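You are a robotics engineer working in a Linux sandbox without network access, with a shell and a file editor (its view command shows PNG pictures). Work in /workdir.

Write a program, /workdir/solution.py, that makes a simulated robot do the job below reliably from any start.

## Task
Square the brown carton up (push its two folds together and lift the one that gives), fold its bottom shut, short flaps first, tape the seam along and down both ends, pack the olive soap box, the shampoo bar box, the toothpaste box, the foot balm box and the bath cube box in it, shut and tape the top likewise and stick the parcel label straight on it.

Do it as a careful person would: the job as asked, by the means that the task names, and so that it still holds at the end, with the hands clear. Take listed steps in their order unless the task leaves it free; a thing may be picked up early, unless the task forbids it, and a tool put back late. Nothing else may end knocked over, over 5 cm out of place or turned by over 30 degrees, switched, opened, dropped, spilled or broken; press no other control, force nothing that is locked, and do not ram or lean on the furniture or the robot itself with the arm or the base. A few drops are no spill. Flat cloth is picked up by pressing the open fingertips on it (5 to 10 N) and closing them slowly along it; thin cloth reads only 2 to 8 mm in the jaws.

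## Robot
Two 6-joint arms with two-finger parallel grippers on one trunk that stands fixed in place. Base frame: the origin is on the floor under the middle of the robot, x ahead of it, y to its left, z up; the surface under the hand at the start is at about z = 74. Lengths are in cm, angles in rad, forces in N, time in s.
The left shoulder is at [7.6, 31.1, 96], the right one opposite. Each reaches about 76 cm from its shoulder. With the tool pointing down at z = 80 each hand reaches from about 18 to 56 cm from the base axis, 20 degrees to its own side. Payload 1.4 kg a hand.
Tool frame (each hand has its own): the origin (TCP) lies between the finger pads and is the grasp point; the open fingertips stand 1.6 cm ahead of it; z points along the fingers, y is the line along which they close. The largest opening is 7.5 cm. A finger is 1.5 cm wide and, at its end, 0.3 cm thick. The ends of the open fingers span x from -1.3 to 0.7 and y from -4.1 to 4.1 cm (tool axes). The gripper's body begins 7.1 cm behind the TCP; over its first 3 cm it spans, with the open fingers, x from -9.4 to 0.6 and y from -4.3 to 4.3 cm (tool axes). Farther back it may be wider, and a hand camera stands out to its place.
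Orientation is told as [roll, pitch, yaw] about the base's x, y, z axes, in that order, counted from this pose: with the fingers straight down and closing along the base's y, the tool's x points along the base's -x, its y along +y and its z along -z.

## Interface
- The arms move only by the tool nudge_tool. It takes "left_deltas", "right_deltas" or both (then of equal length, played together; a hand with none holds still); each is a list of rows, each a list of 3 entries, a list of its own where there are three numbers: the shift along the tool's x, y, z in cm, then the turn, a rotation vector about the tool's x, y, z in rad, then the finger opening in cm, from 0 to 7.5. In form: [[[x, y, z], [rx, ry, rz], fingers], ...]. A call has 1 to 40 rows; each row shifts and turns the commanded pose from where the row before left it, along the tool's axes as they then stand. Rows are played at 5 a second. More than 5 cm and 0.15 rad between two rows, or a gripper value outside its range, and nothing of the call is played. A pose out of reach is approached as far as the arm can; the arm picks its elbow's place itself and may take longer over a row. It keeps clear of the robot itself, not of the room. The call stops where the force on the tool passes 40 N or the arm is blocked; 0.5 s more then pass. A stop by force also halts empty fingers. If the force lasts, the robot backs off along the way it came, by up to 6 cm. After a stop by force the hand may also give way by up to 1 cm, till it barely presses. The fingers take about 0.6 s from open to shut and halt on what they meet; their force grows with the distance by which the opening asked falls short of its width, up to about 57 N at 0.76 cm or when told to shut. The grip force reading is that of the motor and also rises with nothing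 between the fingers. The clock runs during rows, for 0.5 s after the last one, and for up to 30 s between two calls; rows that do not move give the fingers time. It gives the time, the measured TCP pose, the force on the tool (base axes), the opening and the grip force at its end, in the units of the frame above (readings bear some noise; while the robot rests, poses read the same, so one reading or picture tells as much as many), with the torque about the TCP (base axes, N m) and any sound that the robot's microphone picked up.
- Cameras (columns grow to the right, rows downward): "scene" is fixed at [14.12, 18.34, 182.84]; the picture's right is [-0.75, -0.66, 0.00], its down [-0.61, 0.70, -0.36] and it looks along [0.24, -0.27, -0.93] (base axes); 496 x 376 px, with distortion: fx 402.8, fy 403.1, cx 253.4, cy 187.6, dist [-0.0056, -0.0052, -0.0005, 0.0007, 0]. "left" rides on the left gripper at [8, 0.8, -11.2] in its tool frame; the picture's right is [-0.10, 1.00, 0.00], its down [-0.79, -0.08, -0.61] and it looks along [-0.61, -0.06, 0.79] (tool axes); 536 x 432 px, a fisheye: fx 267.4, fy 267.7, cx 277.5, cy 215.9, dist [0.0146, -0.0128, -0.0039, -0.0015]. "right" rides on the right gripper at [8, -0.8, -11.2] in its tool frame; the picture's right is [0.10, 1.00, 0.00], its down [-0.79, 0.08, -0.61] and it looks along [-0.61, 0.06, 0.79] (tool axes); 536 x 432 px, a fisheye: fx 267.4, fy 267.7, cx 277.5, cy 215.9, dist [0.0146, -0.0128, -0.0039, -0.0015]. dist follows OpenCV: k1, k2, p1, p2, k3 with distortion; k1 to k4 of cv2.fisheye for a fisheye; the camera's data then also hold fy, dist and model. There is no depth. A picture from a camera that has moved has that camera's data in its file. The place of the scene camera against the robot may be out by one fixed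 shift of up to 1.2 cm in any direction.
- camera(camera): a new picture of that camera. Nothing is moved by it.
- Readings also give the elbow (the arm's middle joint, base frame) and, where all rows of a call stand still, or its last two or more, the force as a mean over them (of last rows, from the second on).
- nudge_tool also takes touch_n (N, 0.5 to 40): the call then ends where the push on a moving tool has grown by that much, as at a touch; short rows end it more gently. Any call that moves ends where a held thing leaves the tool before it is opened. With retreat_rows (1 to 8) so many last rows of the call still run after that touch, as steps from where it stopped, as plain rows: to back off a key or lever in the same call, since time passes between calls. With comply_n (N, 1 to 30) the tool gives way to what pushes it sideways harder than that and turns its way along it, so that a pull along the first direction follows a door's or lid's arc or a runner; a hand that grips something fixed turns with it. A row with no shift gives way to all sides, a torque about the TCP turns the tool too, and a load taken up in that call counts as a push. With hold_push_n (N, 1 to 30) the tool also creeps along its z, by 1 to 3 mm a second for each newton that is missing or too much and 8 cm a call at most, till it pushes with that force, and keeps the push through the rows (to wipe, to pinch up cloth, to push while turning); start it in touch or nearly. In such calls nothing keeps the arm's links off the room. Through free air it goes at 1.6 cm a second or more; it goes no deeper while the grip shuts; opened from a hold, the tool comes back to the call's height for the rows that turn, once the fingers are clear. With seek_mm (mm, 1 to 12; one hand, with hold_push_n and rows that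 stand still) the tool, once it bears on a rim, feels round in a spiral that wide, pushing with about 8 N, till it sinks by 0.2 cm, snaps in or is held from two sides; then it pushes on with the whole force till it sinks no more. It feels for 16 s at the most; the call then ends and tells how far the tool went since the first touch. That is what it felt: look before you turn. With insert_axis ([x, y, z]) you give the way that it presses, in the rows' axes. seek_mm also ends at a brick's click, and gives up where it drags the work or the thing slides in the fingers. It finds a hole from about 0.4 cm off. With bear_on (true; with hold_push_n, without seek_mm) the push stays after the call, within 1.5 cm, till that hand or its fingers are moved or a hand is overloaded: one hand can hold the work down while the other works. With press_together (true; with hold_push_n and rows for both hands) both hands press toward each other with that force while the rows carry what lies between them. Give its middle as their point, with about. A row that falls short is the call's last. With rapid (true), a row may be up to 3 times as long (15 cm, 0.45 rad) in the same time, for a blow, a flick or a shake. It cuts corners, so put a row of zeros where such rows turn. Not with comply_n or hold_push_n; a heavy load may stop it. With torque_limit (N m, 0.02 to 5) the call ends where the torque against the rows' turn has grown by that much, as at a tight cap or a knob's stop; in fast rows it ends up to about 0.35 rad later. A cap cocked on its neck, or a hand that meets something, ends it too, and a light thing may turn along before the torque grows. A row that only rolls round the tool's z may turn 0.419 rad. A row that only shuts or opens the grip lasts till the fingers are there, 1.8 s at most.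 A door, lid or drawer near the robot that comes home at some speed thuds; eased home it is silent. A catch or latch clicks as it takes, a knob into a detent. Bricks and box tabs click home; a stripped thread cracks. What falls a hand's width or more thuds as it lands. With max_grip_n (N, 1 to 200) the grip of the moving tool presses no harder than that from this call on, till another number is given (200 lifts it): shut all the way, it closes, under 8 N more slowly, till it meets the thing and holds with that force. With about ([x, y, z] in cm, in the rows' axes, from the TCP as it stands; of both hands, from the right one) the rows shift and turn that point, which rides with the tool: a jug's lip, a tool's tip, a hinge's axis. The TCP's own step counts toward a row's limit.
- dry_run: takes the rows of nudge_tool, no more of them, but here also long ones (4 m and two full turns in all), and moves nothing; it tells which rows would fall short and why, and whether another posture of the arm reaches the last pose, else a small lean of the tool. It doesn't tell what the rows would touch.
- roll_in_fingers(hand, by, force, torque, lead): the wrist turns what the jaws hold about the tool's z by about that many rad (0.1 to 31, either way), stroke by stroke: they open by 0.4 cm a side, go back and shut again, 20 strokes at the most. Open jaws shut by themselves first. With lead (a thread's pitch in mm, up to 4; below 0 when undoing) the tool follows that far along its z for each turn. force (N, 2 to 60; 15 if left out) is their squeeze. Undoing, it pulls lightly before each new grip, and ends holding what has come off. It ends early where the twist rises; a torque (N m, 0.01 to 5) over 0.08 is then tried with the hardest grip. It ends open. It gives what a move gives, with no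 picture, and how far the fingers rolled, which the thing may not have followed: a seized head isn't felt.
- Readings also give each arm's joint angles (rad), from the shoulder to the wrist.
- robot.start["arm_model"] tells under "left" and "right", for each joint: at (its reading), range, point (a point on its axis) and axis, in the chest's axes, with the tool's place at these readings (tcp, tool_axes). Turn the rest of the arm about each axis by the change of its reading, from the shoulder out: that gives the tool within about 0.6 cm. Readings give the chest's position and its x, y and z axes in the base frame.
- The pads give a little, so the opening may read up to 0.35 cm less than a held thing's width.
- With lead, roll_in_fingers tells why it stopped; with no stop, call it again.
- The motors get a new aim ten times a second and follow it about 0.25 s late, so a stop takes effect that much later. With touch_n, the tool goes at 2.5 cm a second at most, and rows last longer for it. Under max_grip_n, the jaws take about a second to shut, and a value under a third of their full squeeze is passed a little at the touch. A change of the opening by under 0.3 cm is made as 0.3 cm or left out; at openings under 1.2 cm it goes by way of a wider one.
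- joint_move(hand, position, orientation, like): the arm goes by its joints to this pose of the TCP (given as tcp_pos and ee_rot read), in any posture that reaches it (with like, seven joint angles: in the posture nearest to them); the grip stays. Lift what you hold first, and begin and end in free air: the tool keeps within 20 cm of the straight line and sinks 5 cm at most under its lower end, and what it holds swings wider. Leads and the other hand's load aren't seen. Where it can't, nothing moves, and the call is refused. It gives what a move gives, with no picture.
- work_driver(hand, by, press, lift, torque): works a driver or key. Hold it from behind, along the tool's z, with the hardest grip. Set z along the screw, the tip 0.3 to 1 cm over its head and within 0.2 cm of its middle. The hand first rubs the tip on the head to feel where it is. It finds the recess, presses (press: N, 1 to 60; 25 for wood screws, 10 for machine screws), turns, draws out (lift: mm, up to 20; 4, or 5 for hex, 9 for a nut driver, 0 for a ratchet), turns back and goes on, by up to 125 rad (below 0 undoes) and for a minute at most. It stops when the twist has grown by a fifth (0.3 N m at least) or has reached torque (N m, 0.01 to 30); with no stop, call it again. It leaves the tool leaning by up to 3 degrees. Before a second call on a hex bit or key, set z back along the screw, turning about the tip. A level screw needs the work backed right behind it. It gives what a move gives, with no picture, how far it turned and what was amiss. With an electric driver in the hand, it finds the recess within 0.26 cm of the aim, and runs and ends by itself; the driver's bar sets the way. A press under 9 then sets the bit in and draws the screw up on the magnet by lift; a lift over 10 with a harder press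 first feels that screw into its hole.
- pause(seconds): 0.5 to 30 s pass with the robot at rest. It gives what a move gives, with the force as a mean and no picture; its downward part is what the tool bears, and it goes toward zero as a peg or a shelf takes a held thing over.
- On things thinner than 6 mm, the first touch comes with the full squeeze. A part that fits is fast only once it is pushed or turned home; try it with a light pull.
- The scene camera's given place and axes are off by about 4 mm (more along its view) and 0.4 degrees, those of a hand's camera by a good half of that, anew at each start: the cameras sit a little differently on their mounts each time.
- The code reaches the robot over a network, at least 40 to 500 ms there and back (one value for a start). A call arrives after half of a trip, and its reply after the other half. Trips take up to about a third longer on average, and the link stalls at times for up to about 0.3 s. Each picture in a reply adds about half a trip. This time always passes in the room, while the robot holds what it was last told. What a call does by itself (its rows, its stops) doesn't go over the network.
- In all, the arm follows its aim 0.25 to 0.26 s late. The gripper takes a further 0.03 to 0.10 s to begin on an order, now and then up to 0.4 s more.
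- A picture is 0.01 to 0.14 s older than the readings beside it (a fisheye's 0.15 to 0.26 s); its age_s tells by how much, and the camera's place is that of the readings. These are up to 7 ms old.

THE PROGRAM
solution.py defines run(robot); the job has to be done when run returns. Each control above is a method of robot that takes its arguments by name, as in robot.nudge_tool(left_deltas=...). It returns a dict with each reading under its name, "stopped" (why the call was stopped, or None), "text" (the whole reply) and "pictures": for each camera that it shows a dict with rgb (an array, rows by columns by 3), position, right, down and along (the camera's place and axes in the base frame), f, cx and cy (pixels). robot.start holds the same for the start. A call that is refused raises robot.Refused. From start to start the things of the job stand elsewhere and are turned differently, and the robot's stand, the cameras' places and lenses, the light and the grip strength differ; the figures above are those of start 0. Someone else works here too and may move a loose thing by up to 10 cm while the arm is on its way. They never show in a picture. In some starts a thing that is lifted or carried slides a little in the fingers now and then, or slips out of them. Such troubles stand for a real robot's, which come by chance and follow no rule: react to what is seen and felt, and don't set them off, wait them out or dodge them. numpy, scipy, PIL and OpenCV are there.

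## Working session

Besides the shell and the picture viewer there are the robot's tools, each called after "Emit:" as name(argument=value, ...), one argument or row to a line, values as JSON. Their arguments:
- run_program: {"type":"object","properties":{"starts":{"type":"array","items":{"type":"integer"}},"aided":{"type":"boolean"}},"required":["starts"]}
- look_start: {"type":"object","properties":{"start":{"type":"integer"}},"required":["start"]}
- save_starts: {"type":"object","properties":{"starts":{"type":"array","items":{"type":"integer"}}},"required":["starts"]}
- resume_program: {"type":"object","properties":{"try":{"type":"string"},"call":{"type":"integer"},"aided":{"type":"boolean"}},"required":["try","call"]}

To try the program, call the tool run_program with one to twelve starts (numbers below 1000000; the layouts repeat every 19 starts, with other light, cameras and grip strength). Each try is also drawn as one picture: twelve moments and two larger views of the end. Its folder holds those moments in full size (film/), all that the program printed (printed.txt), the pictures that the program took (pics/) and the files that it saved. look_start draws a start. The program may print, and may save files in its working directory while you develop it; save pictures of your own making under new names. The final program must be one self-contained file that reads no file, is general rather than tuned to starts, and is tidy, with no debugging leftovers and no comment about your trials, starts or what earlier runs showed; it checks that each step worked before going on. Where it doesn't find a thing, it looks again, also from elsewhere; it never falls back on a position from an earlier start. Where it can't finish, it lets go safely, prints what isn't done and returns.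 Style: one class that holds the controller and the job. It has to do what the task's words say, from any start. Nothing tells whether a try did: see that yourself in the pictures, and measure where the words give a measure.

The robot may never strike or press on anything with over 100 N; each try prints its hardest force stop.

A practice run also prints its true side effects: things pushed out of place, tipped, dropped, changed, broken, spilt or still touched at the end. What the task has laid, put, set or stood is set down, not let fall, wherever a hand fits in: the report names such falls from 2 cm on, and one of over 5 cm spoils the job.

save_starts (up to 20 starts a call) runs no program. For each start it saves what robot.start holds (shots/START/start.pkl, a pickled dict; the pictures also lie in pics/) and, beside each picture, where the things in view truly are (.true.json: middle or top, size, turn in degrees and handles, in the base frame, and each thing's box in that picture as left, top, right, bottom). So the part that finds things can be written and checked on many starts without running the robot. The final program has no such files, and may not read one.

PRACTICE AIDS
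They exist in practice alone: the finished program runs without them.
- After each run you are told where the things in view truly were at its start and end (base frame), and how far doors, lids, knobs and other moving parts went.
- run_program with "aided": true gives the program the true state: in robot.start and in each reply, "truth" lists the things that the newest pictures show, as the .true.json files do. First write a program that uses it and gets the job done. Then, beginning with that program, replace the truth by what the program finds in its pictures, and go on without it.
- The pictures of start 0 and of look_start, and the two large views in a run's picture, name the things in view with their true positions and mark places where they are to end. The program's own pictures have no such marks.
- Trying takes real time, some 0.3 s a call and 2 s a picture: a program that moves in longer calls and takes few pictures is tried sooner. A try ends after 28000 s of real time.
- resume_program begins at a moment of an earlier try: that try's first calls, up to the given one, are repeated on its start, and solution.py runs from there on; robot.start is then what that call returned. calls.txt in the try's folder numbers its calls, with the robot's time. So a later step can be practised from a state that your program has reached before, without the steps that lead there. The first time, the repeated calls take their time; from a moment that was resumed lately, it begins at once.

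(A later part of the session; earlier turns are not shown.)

```bash
cd /workdir; cat src/c_motion.py src/e_job.py
```

```text
class CartonPacker:
    """The controller of the two arms, and the job."""

    def __init__(self, robot):
        self.robot = robot
        self.last = robot.start
        self.random = np.random.default_rng(1)
        self.held, self.carrying = dict.fromkeys(SIDE), dict.fromkeys(SIDE)
        self.arms = dict(AS_READ)
        self.aim, self.sent = {}, {}
        for hand in SIDE:
            self.take_up(hand, float(self.last[hand + "_finger_gap"]))
        self.blocks = {"robot": [Block(np.array([0.0, 0.0, 80.0]), np.eye(3), np.array([16.0, 40.0, 10.0])),
                                 Block(np.array([-7.0, 0.0, 140.0]), np.eye(3), np.array([5.0, 5.0, 50.0]))]}
        self.carton = self.table = self.spots = self.gun_home = None
        self.poses, self.packed = {}, []
        self.tries = 0

    # ---------------------------------------------------------------- moving the arms

    def read_joints(self, hand):
        R = Rotation.from_euler("xyz", self.last[hand + "_ee_rot"]).as_matrix() @ TOOL_DOWN
        return inverse_kinematics(AS_READ[hand], np.array(self.last[hand + "_tcp_pos"], float), R)[0]

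    def pose(self, hand):
        """The tool's pose, as far as it is known."""
        return chain(self.arms[hand], self.read_joints(hand))[2:]

    def point(self, hand, at=TIP):
        p, R = self.pose(hand)
        return p + R @ at

    def opening(self, hand):
        return float(self.last[hand + "_finger_gap"])

    def take_up(self, hand, gap):
        """Go on from where the hand stands."""
        self.aim[hand] = Aim(*self.pose(hand), gap, np.zeros(3), TIP)
        self.sent[hand] = self.command(hand, self.aim[hand])

    def command(self, hand, aim):
        """The pose to ask for, so that the soft joints give the aim under its push and the held weight."""
        arm, load, torque = self.arms[hand], self.held[hand], np.zeros(6)
        q = inverse_kinematics(arm, aim.p, aim.R)[0]
        if aim.push is not None and np.any(aim.push):
            torque += joint_torques(arm, q, aim.p + aim.R @ (TIP if aim.at is None else aim.at), aim.push)
        if load:
            torque += joint_torques(arm, q, aim.p + aim.R @ load.centre, load.weight * UP)
        if torque.any():
            torque *= min(1.0, MOST_LEAD / max(np.linalg.norm(chain(arm, q + torque / STIFFNESS)[2] - aim.p), 1.0))
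        return chain(AS_READ[hand], q + torque / STIFFNESS)[2:]

    def felt(self, hand, at=TIP):
        """The force that the tool puts on things at its point `at`, from how far the joints have given."""
        arm, load, q, (p, R) = self.arms[hand], self.held[hand], self.read_joints(hand), self.pose(hand)
        torque = (inverse_kinematics(AS_READ[hand], *self.sent[hand])[0] - q) * STIFFNESS
        if load:
            torque -= joint_torques(arm, q, p + R @ load.centre, load.weight * UP)
        trust = 1 / np.array([50.0, 50.0, 50.0, 8.0, 8.0, 8.0])
        levers = joint_torques(arm, q, p + R @ at, np.eye(3))
        return np.linalg.lstsq(levers * trust[:, None], torque * trust, rcond=None)[0]

    def completed(self, hand, path):
        """The path from the present aim on, with what each aim leaves open filled in."""
        full = [self.aim[hand]]
        for aim in [path] if isinstance(path, Aim) else path:
            before = full[-1]
            full.append(Aim(before.p if aim.p is None else np.asarray(aim.p, float),
                            before.R if aim.R is None else aim.R,
                            before.gap if aim.gap is None else aim.gap,
                            np.zeros(3) if aim.push is None else np.asarray(aim.push, float),
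                            before.at if aim.at is None else aim.at))
        return full

    @staticmethod
    def between(a, b, t):
        R = blended(a.R, b.R, t)
        point = (1 - t) * (a.p + a.R @ b.at) + t * (b.p + b.R @ b.at)
        return Aim(point - R @ b.at, R, b.gap, (1 - t) * a.push + t * b.push, b.at)

    def move(self, left=None, right=None, step=3.0, turn=0.11, rest=0, **options):
        """Takes one hand or both through their aims, leg by leg together."""
        paths = {hand: self.completed(hand, path) for hand, path in (("left", left), ("right", right))
                 if path is not None}
        legs = max(len(path) for path in paths.values()) - 1
        counts = np.ones(legs, int)
        for hand, path in paths.items():
            path += [path[-1]] * (legs + 1 - len(path))
            poses = [self.sent[hand]] + [self.command(hand, aim) for aim in path[1:]]
            for k, (a, b) in enumerate(zip(poses, poses[1:])):
                size = max(np.linalg.norm(b[0] - a[0]) / step, np.linalg.norm(rotvec(a[1].T @ b[1])) / turn)
                counts[k] = max(counts[k], int(np.ceil(size - 1e-6)))
        rows = {}
        for hand, path in paths.items():
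            aims = [self.between(a, b, (k + 1) / n) for a, b, n in zip(path, path[1:], counts) for k in range(n)]
            rows[hand] = [(aim, self.command(hand, aim)) for aim in aims + [aims[-1]] * rest]
            if min(self.reach(hand, *zip(*(pose for _, pose in rows[hand]))), self.solved(hand, aims)[1].min()) < -0.005:
                raise Trouble(f"the {hand} arm does not reach far enough")
        for first in range(0, int(counts.sum()) + rest, 40):
            if self.play({hand: r[first:first + 40] for hand, r in rows.items()}, options):
                return False
        return True

    def play(self, rows, options):
        """One call of the robot. Tells whether it ended early."""
        deltas = {}
        for hand, steps in rows.items():
            p, R = self.sent[hand]
            deltas[hand + "_deltas"] = []
            for aim, (next_p, next_R) in steps:
                shift, twist = R.T @ (next_p - p), rotvec(R.T @ next_R)
                shift *= min(1.0, 4.95 / max(np.linalg.norm(shift), 1e-9))
                twist *= min(1.0, 0.149 / max(np.linalg.norm(twist), 1e-9))
                deltas[hand + "_deltas"].append([shift.tolist(), twist.tolist(), min(float(aim.gap), 7.5)])
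                p, R = p + R @ shift, R @ Rotation.from_rotvec(twist).as_matrix()
            self.aim[hand], self.sent[hand] = steps[-1][0], (p, R)
        self.last = self.robot.nudge_tool(**deltas, **options)
        short = "out of reach" in self.last["text"]
        if short or self.last["stopped"]:
            for hand in rows:
                self.take_up(hand, self.aim[hand].gap)
        if short:
            raise Trouble("a move fell short: " + re.search(r".*out of reach.*", self.last["text"]).group())
        for hand in rows:
            if self.carrying[hand] and f"({hand} hand): the held thing left" in (self.last["stopped"] or ""):
                name, self.held[hand], self.carrying[hand] = self.carrying[hand][0], None, None
                self.take_up(hand, self.aim[hand].gap)
                raise Trouble(f"the {name} has slipped out of the fingers")
        return bool(self.last["stopped"])

    def wait(self, seconds):
        self.last = self.robot.pause(seconds=seconds)

    def fingers(self, hand, gap, rest=3, **options):
        self.move(**{hand: self.aim[hand]._replace(gap=gap)}, rest=rest, **options)

    def shifted(self, hand, by, gap=None):
        """The present aim, shifted and without its push."""
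        return Aim(self.aim[hand].p + by, self.aim[hand].R, gap)

    # ---------------------------------------------------------------- keeping clear of things

    def tool_balls(self, hand, gap=None):
        load = self.held[hand]
        if load:
            return np.vstack([hand_balls(self.opening(hand)), load.balls])
        return hand_balls(self.aim[hand].gap if gap is None else gap)

    @contextlib.contextmanager
    def unloaded(self, hand):
        """For planning how to set down what a hand holds."""
        load, self.held[hand] = self.held[hand], None
        try:
            yield
        finally:
            self.held[hand] = load

    def solved(self, hand, aims):
        """The joint angles for these aims, and how far they are from any limit."""
        return inverse_kinematics(self.arms[hand], np.array([aim.p for aim in aims]), np.array([aim.R for aim in aims]))

    @staticmethod
    def reach(hand, places, axes):
        """How far from any limit these commands keep."""
        return inverse_kinematics(AS_READ[hand], np.array(places), np.array(axes))[1].min()

    def joints(self, hand):
        return self.solved(hand, [self.aim[hand]])[0][0]

    def arms_apart(self, hand, q, other_q, gap=None, other_gap=None):
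        mine, my_radii = arm_balls(self.arms[hand], q, self.tool_balls(hand, gap))
        its, its_radii = arm_balls(self.arms[OTHER[hand]], other_q, self.tool_balls(OTHER[hand], other_gap))
        squares = (dot(mine, mine)[..., :, None] + dot(its, its)[..., None, :]
                   - 2 * mine @ np.swapaxes(its, -1, -2))
        return (np.sqrt(np.maximum(squares, 0)) - my_radii[:, None] - its_radii).min((-1, -2)) - 1.5

    def clearance(self, hand, q, gap=None, ignore=()):
        """The least distance of the arm at these joint angles from the table, the things and the robot."""
        centres, radii = arm_balls(self.arms[hand], q, self.tool_balls(hand, gap))
        distance = np.full(centres.shape[:-1], 99.0) if "table" in ignore else centres[..., 2] - TABLE
        for name, blocks in self.blocks.items():
            if name not in ignore:
                for block in blocks:
                    distance = np.minimum(distance, block_distance(block, centres))
        least = (distance - radii).min(-1)
        own = np.linalg.norm(centres[..., 13:, None, :] - centres[..., None, :8, :], axis=-1)
        least = np.minimum(least, (own - radii[13:, None] - radii[:8]).min((-1, -2)) + 1.0)
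        if "arm" not in ignore:
            least = np.minimum(least, self.arms_apart(hand, q, self.joints(OTHER[hand]), gap))
        return least

    def rate(self, hand, aims, ignore=(), gap=None):
        """How well the arm reaches all these aims (rad), and how clear it keeps there (cm)."""
        q, margins = self.solved(hand, aims)
        reach = margins.min()
        if len(q) > 1 and np.abs(np.diff(q[:, 3:], axis=0)).max() > 2.0:
            reach = -1.0
        if reach < 0.02:
            return reach, -99.0
        if any(aim.push is not None for aim in aims):
            reach = min(reach, self.reach(hand, *zip(*(self.command(hand, aim) for aim in aims))))
        return reach, self.clearance(hand, q, aims[0].gap if gap is None else gap, ignore).min()

    def ranked(self, hand, plan, options, ignore=(), need=0.3, enough=2.5, count=1):
        """The options whose aims, as `plan` gives them, cost least, are well reached and keep clear."""
        found = []
        for cost, option in options:
            if len(found) == count and -cost <= found[-1][0]:
                break
            aims = plan(hand, *option)
            reach, clear = self.rate(hand, aims, ignore)
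            if reach > 0.03 and clear >= need:
                found.append((-cost - 4 * max(0.25 - reach, 0) - 0.5 * max(enough - clear, 0), option, aims))
                found = sorted(found, key=lambda f: -f[0])[:count]
        return found

    def choose(self, hands, plan, options, what, **rules):
        """The best hand and option."""
        found = [(score, hand, option) for hand in hands
                 for score, option, _ in self.ranked(hand, plan, options, **rules)]
        if not found:
            raise NoWay(f"there is no way to {what}")
        print("   choose", what, re.sub(r"np.float64.([-0-9]+(.[0-9]{1,2})?)[0-9]*.", r"\1", str(found)))  #dbg
        return max(found, key=lambda f: f[0])[1:]

    def choose_pair(self, plan, options, what, ignore=(), count=12, **rules):
        """An option for each hand, such that the arms keep apart while they go through them together."""
        options = options if isinstance(options, dict) else dict.fromkeys(SIDE, options)
        found = {hand: [(score, option, self.solved(hand, aims)[0], aims[0].gap) for score, option, aims in
                        self.ranked(hand, plan, options[hand], (*ignore, "arm"), count=count, **rules)] for hand in SIDE}
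        best, best_score = None, -np.inf
        for left, right in itertools.product(found["left"], found["right"]):
            if left[0] + right[0] > best_score:
                apart = self.arms_apart("left", left[2], right[2], left[3], right[3]).min()
                score = left[0] + right[0] - 0.5 * max(2.0 - apart, 0)
                if apart > 0 and score > best_score:
                    best, best_score = {"left": left[1], "right": right[1]}, score
        if not best:
            raise NoWay(f"there is no way to {what}")
        print("   pair", what, round(best_score, 2), best, [F(self.rate(h, plan(h, *best[h]), (*ignore, "arm")), 2) for h in SIDE])  #dbg
        return best

    def route(self, hand, goal, gap, ignore):
        """Joint angles of a free way from where the arm is to the goal."""
        start = self.joints(hand)
        at_ends = self.clearance(hand, np.array([start, goal]), gap, ignore)

        def line(a, b):
            return np.linspace(a, b, int(np.abs(b - a).max() / 0.04) + 2)

        def spare(q):
            off = np.abs(q[:, None] - np.array([start, goal])).max(-1)
            return self.clearance(hand, q, gap, ignore) - np.minimum(3.0, (at_ends - 0.3 + 4 * off).min(-1))

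        def free(a, b):
            return spare(line(a, b)).min() >= 0

        straight = line(start, goal)
        arch = np.abs(np.sin(np.linspace(0, np.pi, len(straight))))[:, None] ** 0.6 * [0, -1, 0, 0, 0, 0]
        ways = [way for way in (straight + rise * min(len(straight) / 15, 1) * arch for rise in (0, 0.14, 0.3))
                if spare(way).min() >= 0 and way[:, 1].min() > LIMITS[1, 0]]
        if ways:
            return max(ways, key=lambda way: np.minimum(spare(way), 4.0).mean())
        usual = np.array([[-1.6, -0.9, 0.3, -9, 0.3, -9], [1.3, 1.2, 2.4, 9, 2.8, 9], start, goal])
        low = np.maximum(LIMITS[:, 0] + 0.05, usual.min(0))
        high = np.minimum(LIMITS[:, 1] - 0.05, usual.max(0) + 0.15)
        trees = [[(start, None)], [(goal, None)]]
        for k in range(1500):
            tree, facing = trees[k % 2], trees[1 - k % 2]
            target = self.random.uniform(low, high)
            if k % 4 < 2:
                near = tree[self.random.integers(len(tree))][0]
                target = np.clip(near + self.random.normal([0, -0.25, -0.1, 0.1, 0, 0], 0.25), low, high)
            parent = min(tree, key=lambda node: np.linalg.norm(node[0] - target))
            q = parent[0] + (target - parent[0]) * min(1.0, 0.7 / np.linalg.norm(target - parent[0]))
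            if not free(parent[0], q):
                continue
            tree.append((q, parent))
            across = min(facing, key=lambda node: np.linalg.norm(node[0] - q))
            if free(q, across[0]):
                halves = []
                for node in (tree[-1], across)[::1 if k % 2 == 0 else -1]:
< truncated lines 284-327 >
...lf.arms[hand], way)[2:])]
                 for hand, way in ways.items()}
        if not self.move(**paths, step=4.9, turn=0.148, rest=rest):
            raise Trouble("an arm met something on its way")

    def park(self, *hands):
        away = [hand for hand in hands or SIDE if np.abs(self.joints(hand) - PARKED).max() > 0.1]
        if away:
            self.travel(**{hand: Aim(*chain(self.arms[hand], PARKED)[2:]) for hand in away})

    # ---------------------------------------------------------------- squaring and turning the carton

    @staticmethod
    def site(name):
        return np.array(SITES[name][:2]), SITES[name][2]

    def is_at(self, name, cm=2.5, degrees=7):
        place, yaw = self.site(name)
        return (np.linalg.norm(self.carton.centre[:2] - place) < cm
                and abs(wrapped(bearing(self.carton.R[:, 0]) - yaw, 180)) < degrees)

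    def note(self, tube):
        """Takes the carton to be there and in that shape."""
        self.carton, parts = tube, panels(tube)
        spread = (corners(parts) - tube.centre) @ tube.R
        low, high = spread.min(0), spread.max(0)
        self.blocks.update({"carton": [Block(tube.centre + tube.R @ (low + high) / 2, tube.R, (high - low) / 2)],
                            "walls": parts[:8], "short flaps": parts[8::2], "long flaps": parts[9::2]})

    def square_up(self):
        """Pushes the two folds together, lifts the right one and bends the walls up."""
        flat = self.carton
        u = flat.R[:, 0]
        v = np.cross(UP, u)
        fold = {hand: np.array([*(flat.centre - 19.5 * side * u)[:2], TABLE]) for hand, side in SIDE.items()}

        def prop(out, z=0.0, push=None, lean=30):
            return fingertip(fold["left"] - out * u + z * UP, leaning(u, lean, -v), 0.0, push)

        def lifter(out, z, push=None, lean=18):
            return fingertip(fold["right"] + out * u + z * UP, leaning(-u, lean, -v), 0.0, push)

        def arc(angle, press, drive=3.0, radius=16.1):
            spoke = turned(v, -angle) @ u
            return lifter(radius * spoke @ u - 16.1, 0.3 + radius * spoke[2], drive * np.cross(spoke, v) - press * spoke)

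        def bend(*steps):
            aims = [arc(*step) for step in steps]
            self.move(left=[prop(0, 0, max(-aim.push @ u, 2) * u - 1.5 * UP, np.interp(step[0], [55, 85], [30, 39]))
                            for step, aim in zip(steps, aims)], right=aims, step=1.5)

        def span():
            return np.linalg.norm(self.point("left") - self.point("right"))

        self.approach(left=prop(2.5, 4), right=lifter(2.5, 4))
        for height, lean, force in ((0.72, 18, 24), (0.3, -12, 27), (0.85, 18, 27), (0.55, 18, 30), (0.0, -12, 30)):
            self.move(left=[prop(2.3, 0.5), prop(2.3, 0, -2 * UP)],
                      right=[lifter(2.3, 0.5, None, lean), lifter(2.3, 0, -2 * UP, lean)], step=1.5)
            self.dbg_tips("floor", fold, u)  #dbg
            z = self.point("right")[2] - TABLE + height
            asked = z + 0.5
            for _ in range(3 if height else 0):
                self.move(right=lifter(2.3, asked, None, lean))
                error = self.point("right")[2] - TABLE - z
                if abs(error) < 0.08:
                    break
                asked -= error
            self.move(left=[prop(0, 0, -1.5 * UP), prop(0, 0, 6 * u - 1.5 * UP)],
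                      right=[lifter(0, z, None, lean), lifter(0, z, -6 * u, lean)], step=0.8)
            apart = span()
            self.dbg_tips("met", fold, u)  #dbg
            for hand in SIDE:
                fold[hand] += (self.point(hand) - fold[hand]) @ u * u
            self.move(left=[prop(0, 0, f * u - 1.5 * UP) for f in (12, force)],
                      right=[lifter(-0.2, z + h, -f * unit(39 * u + h * UP), lean) for f, h in ((12, 2), (force, 3.5))],
                      step=1.5, rest=2)
            self.dbg_tips("pop", fold, u)  #dbg
            bend((25, 16, 1.5), (40, 10, 2.5))
            print("   span", F([apart, span()]))  #dbg
            if span() < apart - 1.2:
                break
            self.move(left=[prop(0, 0, 8 * u), prop(0, 0, 4 * u), prop(2, 1)],
                      right=[lifter(-0.3, 4, -8 * u), lifter(0, 0.6, -4 * u), lifter(2, 1.5)], step=1.5)
        else:
            raise Trouble("the carton does not open")
        bend((55, 8), (70, 8), (82, 8), (94, 8))
        self.wait(5)
        self.dbg("up")  #dbg
        bend((80, 4, 1.5), (65, 2, 0.5), (50, 0, 0), (40, 0, 0, 17.5))
        self.move(left=[prop(2, 0.5), prop(2.5, 4)], right=self.shifted("right", 4 * u + 3 * UP))
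        centre = (fold["left"] + fold["right"]) / 2 + WIDE * (np.cos(np.radians(44)) - 1) * u
        self.note(on_table(flat._replace(centre=centre, shear=44.0)))

    def stand_up(self, place, yaw):
        """Takes the lying carton by the upper flap that is next to be shut, and stands it with that flap on top."""
        start, sag, ways = self.carton, 7.0, {}
        upper = 1 if start.R[2, 1] > 0 else 3
        axis = start.R[:, 2]
        hinge = np.cross(axis, UP)
        pivot = np.array([*start.centre[:2], TABLE]) + ((corners(panels(start)) - start.centre) @ axis).min() * axis

        def carried(tilt, t=0.0, lift=0.0, swing=0.0, goal=place):
            raised = pivot + turned(hinge, tilt) @ (start.centre - pivot)
            R = turned(UP, t * swing) @ turned(hinge, tilt + (90 - tilt) * t) @ start.R
            return on_table(start._replace(centre=(1 - t) * raised + t * np.array([*goal, 0.0]), R=R), lift)

        def way(bend, swing, goal):
            stages = [(carried(share * (bend - sag)), share * sag) for share in (0, 0, 0.33, 0.67, 1)]
            stages += [(carried(bend - sag, t, lift, swing, goal), bent) for t, lift, bent in
                       ((0, 2.5, sag), *((t, 3.2, sag) for t in (0.2, 0.4, 0.6, 0.8)), (1, 2.2, sag), (1, 0, 2))]
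            return [(side_of(tube, upper)[0], flap_of(tube, upper, -bent).R) for tube, bent in stages]

        def body_clears(along, sweep, bend, side):
            flap, balls = flap_of(start, upper), hand_balls(3.0)
            balls = balls[balls[:, 2] < -6]
            R = flap.R @ turned(AHEAD, sweep) @ frame(-UP, [0, side, 0])
            centres = flap.centre + flap.R @ [0, along, 1.4] + balls[:, :3] @ np.array([R.T, (turned(hinge, bend) @ R).T])
            return min((block_distance(block, centres) - balls[:, 3]).min() for block in panels(start)[8:]) > 0.2

        def plan(hand, grip, swing, goal):
            along, sweep, bend, side = grip
            if (bend, swing, goal) not in ways:
                ways[bend, swing, goal] = way(bend, swing, goal)
            stages = ways[bend, swing, goal]
            gaps = [7.5, *(0.8 + 4.3 * np.sin(np.radians(share * bend)) for share in (1, 0.9, 0.55, 0.2)), *[0.0] * 7]
            aims = [Aim(crease + R @ [0, along, 5.3 + 0.1 * min(k, 4)],
                        stages[max(k, 4)][1] @ turned(AHEAD, sweep) @ frame(-UP, [0, side, 0]), gap)
                    for k, ((crease, R), gap) in enumerate(zip(stages, gaps))]
            return [aims[0]._replace(p=aims[0].p - 6 * aims[0].R[:, 2]), *aims, Aim(aims[-1].p + 4.5 * UP, aims[-1].R, 4.0)]

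        swing = wrapped(yaw - bearing(start.R[:, 0]), 180)
        middle = (start.centre - side_of(start, upper)[0]) @ flap_of(start, upper).R[:, 1]
        goals = [(np.hypot(x, y) / 20, tuple(np.add(place, (x, y)))) for x, y in ((0, 0), (-3, 3), (-3, -3))
                 if not x or self.table_margin([np.add(place, (x, y))]) > 10]
        grips = [(cost, grip) for cost, grip in
                 choices(graded((-7, -3.5, 0, 3.5, 7), middle, 8), graded(range(-60, 61, 15), 0, 120),
                         graded((10, 20, 30, 40, 50), 10, 20), graded((1, -1))) if body_clears(*grip)]
        options = choices(grips, graded((swing, swing / 2, swing - np.copysign(180, swing)), swing, 100), goals)
        hand, option = self.choose(SIDE, plan, options, "stand the carton up", ignore=CARTON)
        aims = plan(hand, *option)
        self.approach(**{hand: aims[0]})
        self.move(**{hand: aims[1]}, step=2.0)
        self.move(**{hand: aims[2]}, rest=1, max_grip_n=200)
        self.move(**{hand: aims[3:6]}, step=1.5)
        self.fingers(hand, 0.0, max_grip_n=40)
        self.dbg("gripped", hand)  #dbg
        if self.opening(hand) < 0.12:
            raise Trouble("the carton's flap is not in the fingers")
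        self.carrying[hand] = "carton", None
        self.move(**{hand: aims[6:-2]}, step=2.5, turn=0.09)
        self.dbg("turned", hand)  #dbg
        self.carrying[hand] = None
        self.move(**{hand: aims[-2]}, step=0.8)
        self.dbg("down", hand)  #dbg
        self.fingers(hand, 4.0)
        self.move(**{hand: aims[-1]}, step=2.0)
        self.note(carried(0, 1, 0, *option[-2:]))

    def ends(self, tube, first=0):
        """Which of two facing sides of the carton each hand is to work on."""
        leftmost = max((first, first + 2), key=lambda k: side_of(tube, k)[0][1])
        return {"left": leftmost, "right": (leftmost + 2) % 4}

    def lead_by_flaps(self, short, *legs):
        """Takes the standing carton by two facing flaps through stages, and rests after each leg but the last."""
        start, stages = self.carton, [tube for leg in legs for tube in leg]
        sides = self.ends(stages[len(stages) // 2 - 1], 0 if short else 1)

        def plan(hand, side, sweep, bend, offset):
            def grasp(tube, gap, back=0.0):
                crease, (out, along, up) = side_of(tube, sides[hand])[0], flap_of(tube, sides[hand], -bend).R.T
                R = turned(along, 1.4 * back * (bend > 0)) @ turned(out, sweep) @ frame(-up, side * along)
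                return Aim(crease + offset * along + 5.8 * up - bend * 0.1 * (gap > 0) * out + back * UP, R, gap)

            return [grasp(start, 4.5, 4.8), grasp(start, 4.5), *(grasp(tube, 0.0) for tube in stages),
                    grasp(stages[-1], 3.2), grasp(stages[-1], 3.2, 4.8)]

        options = choices(graded((1, -1)), graded(range(-50, 51, 10), 0, 60), graded((0, 5, 10, 15), 0, 20),
                          graded((0,) if short else (-7, -3.5, 0, 3.5, 7), 0, 30))
        chosen = self.choose_pair(plan, options, "take the carton by its flaps", CARTON)
        aims = {hand: iter(plan(hand, *chosen[hand])) for hand in SIDE}

        def following(count):
            return {hand: list(itertools.islice(aims[hand], count)) for hand in SIDE}

        self.approach(**following(1))
        self.move(**following(1), step=2.0)
        self.move(**{hand: self.aim[hand]._replace(gap=0.0) for hand in SIDE}, rest=4, max_grip_n=45)
        self.dbg("gripped", *SIDE)  #dbg
        if min(self.opening(hand) for hand in SIDE) < 0.12:
            raise Trouble("the carton's flaps are not in the fingers")
        for leg in legs:
            self.move(**following(len(leg)), step=2.0, turn=0.08)
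            self.dbg("led", *SIDE)  #dbg
            if leg is not legs[-1]:
                self.wait(10)
        self.move(**following(1), rest=2)
        self.move(**following(1), step=2.0)
        self.note(stages[-1])

    def on_the_way(self, place, yaw, t, shear):
        """The standing carton, so far on its way to a place."""
        start = self.carton
        return start._replace(centre=(1 - t) * start.centre + t * np.array([*place, start.centre[2]]), shear=shear,
                              R=turned(UP, t * wrapped(yaw - bearing(start.R[:, 0]), 180)) @ start.R)

    def shear_square(self, place, yaw):
        """Bends the standing carton past square, so that it stays square, and sets it there."""
        shear = self.carton.shear
        most = 138 if shear < 90 else 65
        past = [self.on_the_way(place, yaw - 0.35 * (angle - 90), 1, angle) for angle in np.linspace(90, most, 3)]
        self.lead_by_flaps(True, [self.on_the_way(place, yaw, 0.5, (shear + 90) / 2), *past], past[1::-1])

    def swing_round(self, place, yaw):
        self.lead_by_flaps(False, [self.on_the_way(place, yaw, t, 90.0) for t in (0.25, 0.5, 0.75, 1)])

    def tip_over(self):
        """Lays the standing carton on its side: the left hand pushes, the right one stops its foot and lets it down."""
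        _, d, n = self.seam()
        start = self.carton
        shift = next((far for far in range(4, 11) if self.table_margin([(start.centre + (far - 21) * n)[:2]]) > 5.5), 11)
        half, height = WIDE + CARD, 2 * HINGE[1] + FLAP + CARD / 2
        foot = np.array([*start.centre[:2], TABLE]) + (shift - half) * n

        def tipped(angle):
            turn = turned(d, -angle)
            return start._replace(centre=foot + turn @ (start.centre + shift * n - foot), R=turn @ start.R)

        def stop(hand, spin, lean, sweep):
            R = tilted(spin, lean, sweep, n)
            return [fingertip(foot + along * n + z * UP, R, 0.0)
                    for along, z in ((-shift - 3.5, 4.0), (-shift - 2, 1.6), (-0.3, 1.6), (-4, 3.0))]

        def tip(hand, option, angle, off=0.0):
            spot = ((2 * half + 0.3 + off) * n + (height - 2.0) * UP if hand == "left" else
                    (2 * half - 4.5) * n + (height + 1.8 + off) * UP)
            return fingertip(foot + turned(d, -angle) @ spot, tilted(*option, -SIDE[hand] * n), 0.0)

        def plan(hand, *option):
            return [tip(hand, option, angle, 1.5) for angle in
                    ((0, 20, 35, 50, 50, 50) if hand == "left" else (20, 20, 35, 50, 70, 90))]

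        options = choices(graded(range(0, 360, 30)), graded(range(20, 71, 10), 50, 80), graded(range(-45, 46, 15), 0, 90))
        self.blocks["walls"] = [panels(tipped(17))[k] for k in range(12)]
        stopping = stop("right", *self.choose(["right"], lambda *o: stop(*o)[2:], options, "stop the carton's foot",
                                              ignore=("carton", "short flaps", "long flaps"), need=-0.5, enough=0.5)[1])
        self.note(start)
        chosen = self.choose_pair(plan, options, "tip the carton", CARTON, count=20)

        def both(*angles):
            return {hand: [tip(hand, chosen[hand], angle) for angle in angles] for hand in SIDE}

        self.approach(left=tip("left", chosen["left"], 0, 3.0), right=stopping[0])
        self.move(right=stopping[1:3], step=1.2)
        self.dbg("slid", "right")  #dbg
        self.move(left=both(0, 7, 14, 19)["left"], step=1.0)
        self.dbg("tilted", *SIDE)  #dbg
        self.note(tipped(19))
        self.move(right=stopping[3], step=2.0)
        self.travel(right=tip("right", chosen["right"], 19, 2.0), ignore=("carton",))
        self.move(**both(*range(22, 51, 7)), step=1.2)
        self.dbg("over", *SIDE)  #dbg
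        self.move(right=both(58, 66, 74, 82, 90)["right"], step=1.2)
        self.dbg("down", *SIDE)  #dbg
        self.move(left=self.shifted("left", 4 * UP + 2 * n), right=tip("right", chosen["right"], 88, 4.0))
        self.note(on_table(tipped(90)))
```

Emit:
resume_program(
  try="077_start217",
  call=104,
  aided=true,
)

```text
start 217: the program ran to its end; ended at 290 s after 15 calls; force stops 0; side effects: none; picture: runs/078_start217/film.png
truly, at the start (base frame, cm): brown carton middle [29.3, -10.4, 74.2], turned -76.0 degrees; olive soap box middle [48.3, 12.2, 75.5], turned 81.0 degrees; brown carton inside top [25.0, -11.5, 82.3], turned -76.0 degrees; shampoo bar box middle [36.2, 12.4, 75.5], turned 173.0 degrees; toothpaste box middle [26.3, 24.8, 75.5], turned 5.0 degrees; foot balm box middle [52.6, -15.8, 75.8], turned 30.0 degrees; bath cube box middle [49.3, 26.1, 75.6], turned 54.0 degrees; parcel label middle [64.8, -35.9, 81.5], turned -63.0 degrees; blue tape gun middle [35.3, -45.3, 76.9], turned -2.0 degrees; brown carton right bottom flap middle [25.6, -31.4, 74.5], turned to -0.0 degrees (shut 90.0, open 0.0); brown carton right wall middle [34.0, -29.4, 74.5], turned to 2.0 degrees (shut 90.0, open 0.0); brown carton back bottom flap middle [24.3, -28.1, 75.1], turned to 0.0 degrees (shut 90.0, open 0.0); brown carton back wall middle [33.2, -25.9, 75.1], turned to 178.0 degrees (shut 90.0, open 0.0); brown carton right top flap middle [42.5, -27.2, 74.5], turned to -0.0 degrees (shut 90.0, open 0.0); brown carton back top flap middle [42.1, -23.7, 75.1], turned to 0.0 degrees (shut 90.0, open 0.0)
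truly, at the end (base frame, cm): brown carton middle [37.3, -12.3, 74.2], turned -105.0 degrees; olive soap box middle [33.9, 39.3, 75.5], turned -161.0 degrees; brown carton inside top [33.0, -11.1, 82.3], turned -105.0 degrees; shampoo bar box middle [45.9, 42.2, 75.5], turned -163.0 degrees; toothpaste box middle [26.3, 24.8, 75.5], turned 5.0 degrees; foot balm box middle [38.8, 30.4, 75.8], turned 88.0 degrees; bath cube box middle [49.3, 26.1, 75.6], turned 54.0 degrees; parcel label middle [64.8, -35.9, 81.5], turned -63.0 degrees; brown carton back wall middle [33.2, -27.7, 75.1], turned to 178.0 degrees (shut 90.0, open 0.0); brown carton back bottom flap middle [24.4, -25.3, 75.1], turned to 0.1 degrees (shut 90.0, open 0.0); brown carton back top flap middle [42.0, -30.1, 75.1], turned to 0.1 degrees (shut 90.0, open 0.0); brown carton left wall middle [38.2, -8.9, 74.8], turned to 2.0 degrees (shut 90.0, open 0.0); brown carton left top flap middle [46.7, -11.1, 74.8], turned to 0.1 degrees (shut 90.0, open 0.0); brown carton front bottom flap middle [28.5, -9.9, 74.2], turned to 0.0 degrees (shut 90.0, open 0.0); brown carton front top flap middle [46.1, -14.6, 74.2], turned to 0.0 degrees (shut 90.0, open 0.0); brown carton left bottom flap middle [29.8, -6.6, 74.8], turned to 0.1 degrees (shut 90.0, open 0.0)
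truly, parts that move: brown carton right bottom flap turns from 90 (shut) to 0 (open) degrees: -0 at the start, -0.1 to -0 on the way, -0.1 at the end; brown carton right wall turns from 90 (shut) to 0 (open) degrees: 2 at the start, 2 to 2 on the way, 2 at the end; brown carton back bottom flap turns from 90 (shut) to 0 (open) degrees: 0 at the start, 0 to 0.1 on the way, 0.1 at the end; brown carton back wall turns from 90 (shut) to 0 (open) degrees: 178 at the start, 178 to 178 on the way, 178 at the end; brown carton right top flap turns from 90 (shut) to 0 (open) degrees: -0 at the start, -0.1 to -0 on the way, -0.1 at the end; brown carton back top flap turns from 90 (shut) to 0 (open) degrees: 0 at the start, 0 to 0.1 on the way, 0.1 at the end; brown carton left wall turns from 90 (shut) to 0 (open) degrees: 2 at the start, 2 to 2 on the way, 2 at the end; brown carton left bottom flap turns from 90 (shut) to 0 (open) degrees: 0 at the start, 0 to 0.1 on the way, 0.1 at the end
```

```bash
cd /workdir; sed -n 282,335p src/c_motion.py; cat src/dev.py
```

```text
                halves = []
                for node in (tree[-1], across)[::1 if k % 2 == 0 else -1]:
                    halves.append([])
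                    while node:
                        halves[-1].append(node[0])
                        node = node[1]
                way = np.vstack([line(a, b)[:-1] for a, b in itertools.pairwise(halves[0][::-1] + halves[1])] + [goal])
                for _ in range(30):
                    a, b = sorted(self.random.integers(len(way), size=2))
                    if b > a + 2 and free(way[a], way[b]):
                        way = np.vstack([way[:a], line(way[a], way[b]), way[b + 1:]])
                return way
        raise Trouble(f"the {hand} arm finds no free way")

    def paced(self, hand, way, count=None):
        """So many joint angles along a way that the tool goes evenly, a row each."""
        p, R = chain(self.arms[hand], way)[2:]
        turns = np.linalg.norm(rotvec(np.swapaxes(R[:-1], 1, 2) @ R[1:]), axis=1)
        sizes = np.maximum.reduce([np.linalg.norm(np.diff(p, axis=0), axis=1) / 3.8, turns / 0.125,
                                   np.abs(np.diff(way, axis=0)).max(1) / 0.2])
        gone = np.concatenate([[0], np.cumsum(sizes + 1e-6)])
        marks = np.linspace(0, gone[-1], (count or int(gone[-1]) + 1) + 1)[1:]
        return np.column_stack([np.interp(marks, gone, angles) for angles in way.T])

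    def travel(self, left=None, right=None, ignore=(), rest=0):
        """Takes one hand or both through free air to their aims."""
        aims = {hand: self.completed(hand, aim)[-1] for hand, aim in (("left", left), ("right", right))
                if aim is not None}
        goals = {}
        for hand, aim in aims.items():
            goals[hand], margin = inverse_kinematics(self.arms[hand], aim.p, aim.R)
            if margin < 0:
                raise Trouble(f"the {hand} arm does not reach far enough")
        gaps = {hand: max(aim.gap, self.aim[hand].gap) for hand, aim in aims.items()}
        both = len(aims) == 2
        ways = {hand: self.route(hand, goals[hand], gaps[hand], tuple(ignore) + ("arm",) * both) for hand in aims}
        count = max(len(self.paced(hand, way)) for hand, way in ways.items())
        ways = {hand: self.paced(hand, way, count) for hand, way in ways.items()}
        if both:
            apart = self.arms_apart("left", ways["left"], ways["right"])
            if apart.min() < min(3.0, apart[0] - 0.3, apart[-1] - 0.3):
                order = sorted(aims, key=lambda h: -self.arms_apart(h, goals[h], self.joints(OTHER[h])))
                for hand in order:
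                    self.travel(**{hand: aims[hand]}, ignore=ignore, rest=rest)
                return
        paths = {hand: [Aim(p, R, aims[hand].gap, None, np.zeros(3)) for p, R in zip(*chain(self.arms[hand], way)[2:])]
                 for hand, way in ways.items()}
        if not self.move(**paths, step=4.9, turn=0.148, rest=rest):
            raise Trouble("an arm met something on its way")

    def park(self, *hands):
        away = [hand for hand in hands or SIDE if np.abs(self.joints(hand) - PARKED).max() > 0.1]
        if away:
            self.travel(**{hand: Aim(*chain(self.arms[hand], PARKED)[2:]) for hand in away})

# ---------------------------------------------------------------- development only
import base64, pickle, traceback, zlib


def F(v, n=1):
    return "(" + " ".join(f"{x:.{n}f}" for x in np.ravel(v)) + ")"


plain = lambda o: (type(o).__name__, [plain(x) for x in o]) if hasattr(o, "_fields") else ("dict", {k: plain(v) for k, v in o.items()}) if isinstance(o, dict) else (type(o).__name__, [plain(x) for x in o]) if isinstance(o, (list, tuple)) else ("raw", o)
_print = print
def print(*a):
    with open("log.txt", "a") as f:
        _print(*a, file=f)


class Counting:
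    def __init__(self, robot, n):
        self.robot, self.n, self.start, self.Refused = robot, n, robot.start, robot.Refused
        self.truth = robot.start.get("truth")

    def __getattr__(self, name):
        def call(**k):
            r = getattr(self.robot, name)(**k)
            self.n += 1
            new = r.get("truth")
            old = {t["name"]: t for t in self.truth or [] if "centre" in t}
            for t in new or []:
                if t["name"] in old and "carton " not in t["name"] and np.linalg.norm(np.subtract(t["centre"], old[t["name"]]["centre"])) > 1.5:
                    near = min(np.linalg.norm(np.subtract(r[h + "_tcp_pos"], t["centre"])) for h in SIDE) if "left_tcp_pos" in r else 99
                    grip = min(r.get(h + "_finger_gap", 7.5) if np.linalg.norm(np.subtract(r.get(h + "_tcp_pos", 0), t["centre"])) < 9 else 7.5 for h in SIDE)
                    if "carton" not in t["name"] and grip > 5.9 or near > 25:
                        print(f"   ** MOVED[{self.n}] {t['name']} {old[t['name']]['centre']} {old[t['name']]['yaw']} -> {t['centre']} {t['yaw']} hand {near:.0f}")
            self.truth = new
            return r
        return call


class Dev(CartonPacker):
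    T = None
    fake = None

    def play(self, rows, options):
        qs = {h: inverse_kinematics(AS_READ[h], *(np.array([pose[k] for _, pose in rows[h]]) for k in (0, 1)))[0] if h in rows
              else inverse_kinematics(AS_READ[h], *self.sent[h])[0] for h in SIDE}
        qa = {h: self.solved(h, [a for a, _ in rows[h]])[0] if h in rows else self.joints(h) for h in SIDE}
        apart = [self.arms_apart("left", q["left"], q["right"]).min() + 1.5 for q in (qs, qa)]
        if min(apart) < 1.5:
            print("   !! arms apart (cmd, aim)", F(apart))
        for h in rows:
            cen, rad = arm_balls(self.arms[h], qa[h], self.tool_balls(h, rows[h][0][0].gap))
            near = [(round(min((block_distance(b, cen) - rad).min() for b in bl), 1), nm) for nm, bl in self.blocks.items() if bl and nm in ("leaflet", "feeder", "robot") or bl and nm in BOXES and nm not in self.packed and h == "right"]
            if min(near)[0] < 0.5 and "pinch" not in str(options):
                self.warn(f"{h} {min(near)[0]} {min(near)[1]} in " + "<".join(f.name for f in traceback.extract_stack()[-3:-6:-1]))
        stopped = super().play(rows, options)
        if stopped:
            print(f"   ## STOP[{self.robot.n}]", self.last["stopped"], "in", "<".join(f.name for f in traceback.extract_stack()[-3:-6:-1]))
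        return stopped

    def warn(self, text):
        print("   !! near", text)

    def say(self, hand, label="", at=TIP):
        p, R = self.pose(hand)
        a = self.aim[hand]
        print(f"[{self.robot.n}] {label} {hand[0]} at={F(p + R @ at)} e={F(p + R @ at - a.p - a.R @ at)} f={F(self.felt(hand, at))} g={self.opening(hand)} {self.last['stopped'] or ''}")

    def truth(self, label="", cam=None, quiet=False):
        if cam:
            self.robot.camera(camera=cam)
        if self.robot.truth is None:
            return {}
        T = {t["name"].replace("brown carton ", ""): t for t in self.robot.truth}
        self.T = dict(self.T or {}, **T)
        W = {"".join(w[0] for w in k.split()): t["now"] for k, t in T.items() if "now" in t}
        wall = W.get("lw", W.get("rw", 180 - W.get("bw", 180)))
        s = f"wall={wall:.0f} " + " ".join(f"{k}={a:.0f}" for k, a in sorted(W.items()) if k[-1] == "f" and abs(a) > 0.6)
        c, i = T.get("brown carton"), T.get("inside")
        if not quiet:
            print(f"  T{self.robot.n}", label, s, (c["centre"], c["yaw"], c["tilt"]) if c else "", ("in", i["top"], i["yaw"]) if i and not c else "")
        return T

    def dbg(self, label, *hands):
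        self.truth(label)
        if hands:
            print("      ", *[f"{h[0]}: e={F(self.point(h, self.aim[h].at) - self.aim[h].p - self.aim[h].R @ self.aim[h].at)} f={F(self.felt(h, self.aim[h].at))} g={self.opening(h)}" for h in hands], self.last["stopped"] or "")

    def dbg_tips(self, what, fold, u):
        self.truth(what)
        print("      ", *[f"{h[0]}: {F([(self.point(h) - fold[h]) @ u, self.point(h)[2] - TABLE], 2)} f={F([self.felt(h) @ u, self.felt(h)[2]])}" for h in SIDE])

    def dbg_roller(self, step):
        top, d, n = self.seam()
        at = self.aim["right"].at; p = self.point("right", at) - top; f = self.felt("right", at)
        c = (self.truth(quiet=True).get("brown carton") or {})
        print(f"  R{self.robot.n}", F(step), "->", F([p @ d, p @ n, p[2]]), "f", F([f @ d, f @ n, f[2]]), c.get("centre", ""), c.get("yaw", ""), self.last["stopped"] or "", *re.findall("heard.*", self.last["text"]))

    def dbg_pictures(self):
        self.robot.camera(camera="left")
        T = self.truth("", "scene", True)
        g = T.get("blue tape gun") or {}
        if "handles" in g:
            top, d, n = self.seam()
            v = unit(np.array(g["centre"]) - g["handles"][0]); R = frame(-n - (-n @ v) * v, v) @ turned(UP, -9.9)
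            p = np.array(g["centre"]) + R @ GUN_ROLLER - top
            print("       TRUE roller", F([p @ d, p @ n, p[2]]), g["tilt"], g["yaw"])

    def true_carton(self, E):
        T = self.truth("see", None, True)
        if not T:
            return None
        f = T.get("brown carton")
        if f is None:
            f = dict(T["inside"]) if "inside" in T else None
        ref = self.T["brown carton"] if f is None else f
        R = turned(UP, wrapped(ref["yaw"] - bearing(E.R[:, 0]), 180)) @ E.R
        W = {k: t["now"] for k, t in T.items() if "now" in t}
        shear = W.get("left wall", W.get("right wall", 180 - W.get("back wall", 180 - E.shear)))
        if E.shut: shear = 90.0
        tube = E._replace(R=R, shear=shear)
        for name, ks in (("brown carton", (1, 3)), ("back wall", (1, 3)), ("left wall", (0, 2)), ("right wall", (0, 2))):
            if name in T:
                P = panels(tube)
                off = min((np.array(T[name]["centre"]) - P[k].centre for k in ks), key=np.linalg.norm)
                tube = tube._replace(centre=tube.centre + off)
                break
        flaps = list(E.flaps)
        for name, t in T.items():
            if name.endswith("flap") and (np.array(t["pivot"]) - tube.centre) @ tube.R[:, 2] > 0:
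                flaps[int(np.argmin([np.linalg.norm(side_of(tube, k)[0] - t["pivot"]) for k in range(4)]))] = t["now"]
        return on_table(tube._replace(flaps=tuple(flaps)))

    def look(self, camera):
        view = super().look(camera)
        with open("looks.pkl", "ab") as f:
            pickle.dump(plain((self.robot.n, camera, view._replace(tint=None, light=None), {h: self.read_joints(h) for h in SIDE}, self.arms, None, self.robot.truth, self.blocks, self.poses, self.held)), f)
        return view

    def true_of(self, name):
        T = {t["name"].replace("brown carton ", ""): t for t in self.robot.truth or []}
        t = T.get({"gun": "blue tape gun", "feeder": "parcel label", "label": "parcel label", "flat": "brown carton"}.get(name, name))
        if t:
            return np.array([*(np.array(t["centre"]) + 8 * heading(t["yaw"]) * (name == "flat"))[:2], t["yaw"] + 90 * (name in ("feeder", "label"))])

    def off(self, name, pose):
        t = self.true_of(name)
        if t is None:
            return "at " + F(pose)
        e = np.array(pose) - t
        return "err " + F([*e[:2], wrapped(e[2], 90 if name in ("shampoo bar box", "foot balm box") else 180 if name in (*BOXES, "label") else 360)])

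    def dbg_found(self, name, view, score, support, pose):
        print(f"   find[{self.robot.n}{'h' if view.lens[3] else 's'}] {name[:7]} {self.__dict__.pop('score', 0):.2f}/{support:.2f}/{score} {F(pose, 0)} {self.off(name, pose)}")

    def dbg_thing(self, name, pose):
        print(f"   laid[{self.robot.n}] {name[:7]} {F(pose, 0)} {self.off(name, pose)}")

    def flap_angles(self):
        T = self.truth(quiet=True)
        c = T.get("brown carton", {})
        return " ".join(f"{''.join(w[0] for w in k.split())}={t['now']:.0f}" for k, t in T.items() if k.endswith("flap") and abs(t["now"]) > 0.6 and ("top" in k) == bool(self.carton.shut)) + f" {c.get('centre', '')}"

    def dbg_carton(self, view, E, t, support, agree, scores):
        true = None
        try:
            true = self.true_carton(t)
            err = f"err {F((t.centre - true.centre)[:2])} yaw {wrapped(bearing(t.R[:, 0]) - bearing(true.R[:, 0]), 180):.1f} sh {t.shear - true.shear:.1f} {self.flap_angles()}"
        except Exception as e:
            err = repr(e)
        print(f"   SEE[{self.robot.n}] {F(t.centre)} yaw {bearing(t.R[:, 0]):.0f} sh {t.shear:.0f} fl {F(t.flaps, 0)} agree {agree:.2f} sup {support:.2f} {F(scores, 2)} | {err} | exp {F((E.centre - t.centre)[:2])} {wrapped(bearing(E.R[:, 0]) - bearing(t.R[:, 0]), 180):.0f} {E.shear - t.shear:.0f}")
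        with open("cartons.pkl", "ab") as f:
            pickle.dump(plain((self.robot.n, view._replace(tint=None, light=None), E, t, true, self.blocks)), f)

    def dbg_label(self, what):
        top, d, n = self.seam()
        self.robot.camera(camera="scene" if what in ("over", "pressed", "left") else "right")
        t = [t for t in self.robot.truth or [] if t["name"] == "parcel label"]
        print("     L", self.robot.n, what, [(F([(x["centre"] - top) @ v for v in (d, n, UP)]), round(wrapped(x["yaw"] + 90 - bearing(d), 180)), x["tilt"], x["foot_top_z"]) for x in t], self.opening("right"), F(self.felt("right")), self.last["stopped"] or "", *re.findall("heard.*", self.last["text"]))

    def dbg_trouble(self, e):
        print("!! TROUBLE", self.stage, self.robot.n, e, "|", self.last["stopped"], "|", " < ".join(f.name for f in traceback.extract_tb(e.__traceback__)[::-1][:4]))
        _print("trouble", self.stage, self.robot.n, e)

    def dbg_packed(self):
        self.truth("packed", "left"); self.true_boxes()

    def nearest(self, hand, aim, names=("walls", "short flaps", "long flaps")):
        tool = self.tool_balls(hand, aim.gap)
        cen, rad = arm_balls(self.arms[hand], self.solved(hand, [aim])[0][0], tool)
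        d, nm, k, i = min(((block_distance(b, cen) - rad).min(), nm, k, (block_distance(b, cen) - rad).argmin()) for nm in names for k, b in enumerate(self.blocks[nm]))
        return f"{d:.1f} {nm[0]}{k} {F(tool[i - 13][:3], 0) if i >= 13 else i}"

    def true_boxes(self):
        top, d, n = self.seam()
        for t in self.robot.truth or []:
            p = np.array(t.get("centre", [999, 0, 0])) - top
            if t["name"] in BOXES and np.linalg.norm(p[:2]) < 14:
                print("       ", t["name"][:8], F([p @ d, p @ n, t["centre"][2] - TABLE]), "yaw", round(wrapped(t["yaw"] - bearing(d), 180)), "tilt", t["tilt"], t["foot_top_z"])

    def mark(self, name):
        state = {k: v for k, v in self.__dict__.items() if k not in ("robot", "last")}
        with open(f"state_{name}.pkl", "wb") as f:
            pickle.dump((self.robot.n, name, plain(state), {k: v for k, v in self.last.items() if k not in ("pictures", "truth")}), f)
        print(f"== {name} call {self.robot.n} t={self.last['time_s']:.0f}")


def revive(x):
    kind, v = x
    if kind == "raw":
        return v
    if kind == "dict":
        return {k: revive(w) for k, w in v.items()}
    items = [revive(w) for w in v]
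    return items if kind == "list" else tuple(items) if kind == "tuple" else globals()[kind](*items)


def make(robot, cls):
    if STATE:
        n, name, state, last = pickle.loads(zlib.decompress(base64.b64decode(STATE)))
        c = cls.__new__(cls)
        c.robot, c.last = Counting(robot, n), last
        c.__dict__.update(revive(state))
        return c, name
    return cls(Counting(robot, 0)), None


NAMES = "survey room open fold1 tape1 turn p1 p2 p3 p4 p5 fold2 tape2 gun label".split()


def stages(robot, last="label"):
    c, stage = make(robot, Dev)
    import time
    for name, (_, step) in list(zip(NAMES, c.steps()))[NAMES.index(stage) + 1 if stage else 0:NAMES.index(last) + 1]:
        c.stage = name
        try:
            if not c.attempt(step):
                _print("gave up", name); return c
        except Exception:
            print(traceback.format_exc()); _print("crash", name, c.robot.n); return c
        c.mark(name); print("   cpu", round(time.process_time()))
    _print("done")
    return c
```

```bash
cd /workdir; cat runs/078_start217/log.txt | cut -c1-200; ls runs/078_start217 runs/078_start217/pics | head -40
```

```text
  T105 start wall=0  ([43.0, -0.7, 74.2], -111.0, 0) 
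   find[106s] flat 0.83/0.98/(0.0) (41 -8 -111) err (0.4 0.3 0.2)
  T107   mv wall=2  ([43.0, -0.7, 74.2], -111.0, 0) 
          (47.99 12.90 78.47) (32.99 -28.59 78.37)
      still (1.00 0.00)
  T109   mv wall=2  ([43.0, -0.7, 74.2], -111.0, 0) 
          (48.17 12.88 73.94) (33.36 -28.13 74.87)
  T109 floor wall=2  ([43.0, -0.7, 74.2], -111.0, 0) 
       l: (-2.58 -0.06) f=(0.6 -1.8) r: (2.01 0.87) f=(-2.2 -9.7)
  T110   mv wall=2  ([43.0, -0.7, 74.2], -111.0, 0) 
          (48.13 12.88 73.96) (32.79 -27.96 76.10)
  T111   mv wall=2  ([43.0, -0.7, 74.2], -111.0, 0) 
          (48.12 12.88 73.96) (32.98 -28.03 75.95)
  T112   mv wall=2  ([43.0, -0.7, 74.2], -111.0, 0) 
          (48.12 12.88 73.96) (33.06 -27.99 75.63)
  T113   mv wall=2  ([41.8, -3.2, 74.3], -110.0, 1) 
          (45.97 7.98 74.43) (34.80 -24.04 76.43)
  T113 met wall=2  ([41.8, -3.2, 74.3], -110.0, 1) 
       l: (2.78 0.43) f=(0.8 -0.3) r: (-2.32 2.43) f=(-0.2 0.3)
  T114   mv wall=2  ([37.3, -12.4, 76.1], -105.0, 5) 
          (40.59 -0.94 77.14) (38.93 -15.54 83.82)
  T114 pop wall=2  ([37.3, -12.4, 76.1], -105.0, 5) 
       l: (10.25 3.14) f=(1.4 0.4) r: (-9.41 9.82) f=(0.6 1.0)
  T115   mv wall=2  ([37.3, -12.3, 74.2], -105.0, 0) 
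          (43.52 3.70 74.62) (37.67 -17.21 85.37)
   span (34.0 24.2)
  T116   mv wall=2  ([37.3, -12.3, 74.2], -105.0, 0) 
          (45.74 6.82 73.99) (40.16 -8.09 88.48)
  T117 up wall=2  ([37.3, -12.3, 74.2], -105.0, 0) 
  T118   mv wall=2  ([37.3, -12.3, 74.2], -105.0, 0) 
          (45.74 6.73 73.99) (35.33 -21.19 85.56)
  T119   mv wall=2  ([37.3, -12.3, 74.2], -105.0, 0) 
          (47.00 9.88 77.59) (33.95 -24.94 88.37)
runs/078_start217:
calls.txt
film
film.png
log.txt
looks.pkl
pics
printed.txt
solution.py

runs/078_start217/pics:
130_scene.json
130_scene.png
131_scene.json
131_scene.png
132_scene.json
132_scene.png
134_scene.json
134_scene.png
```

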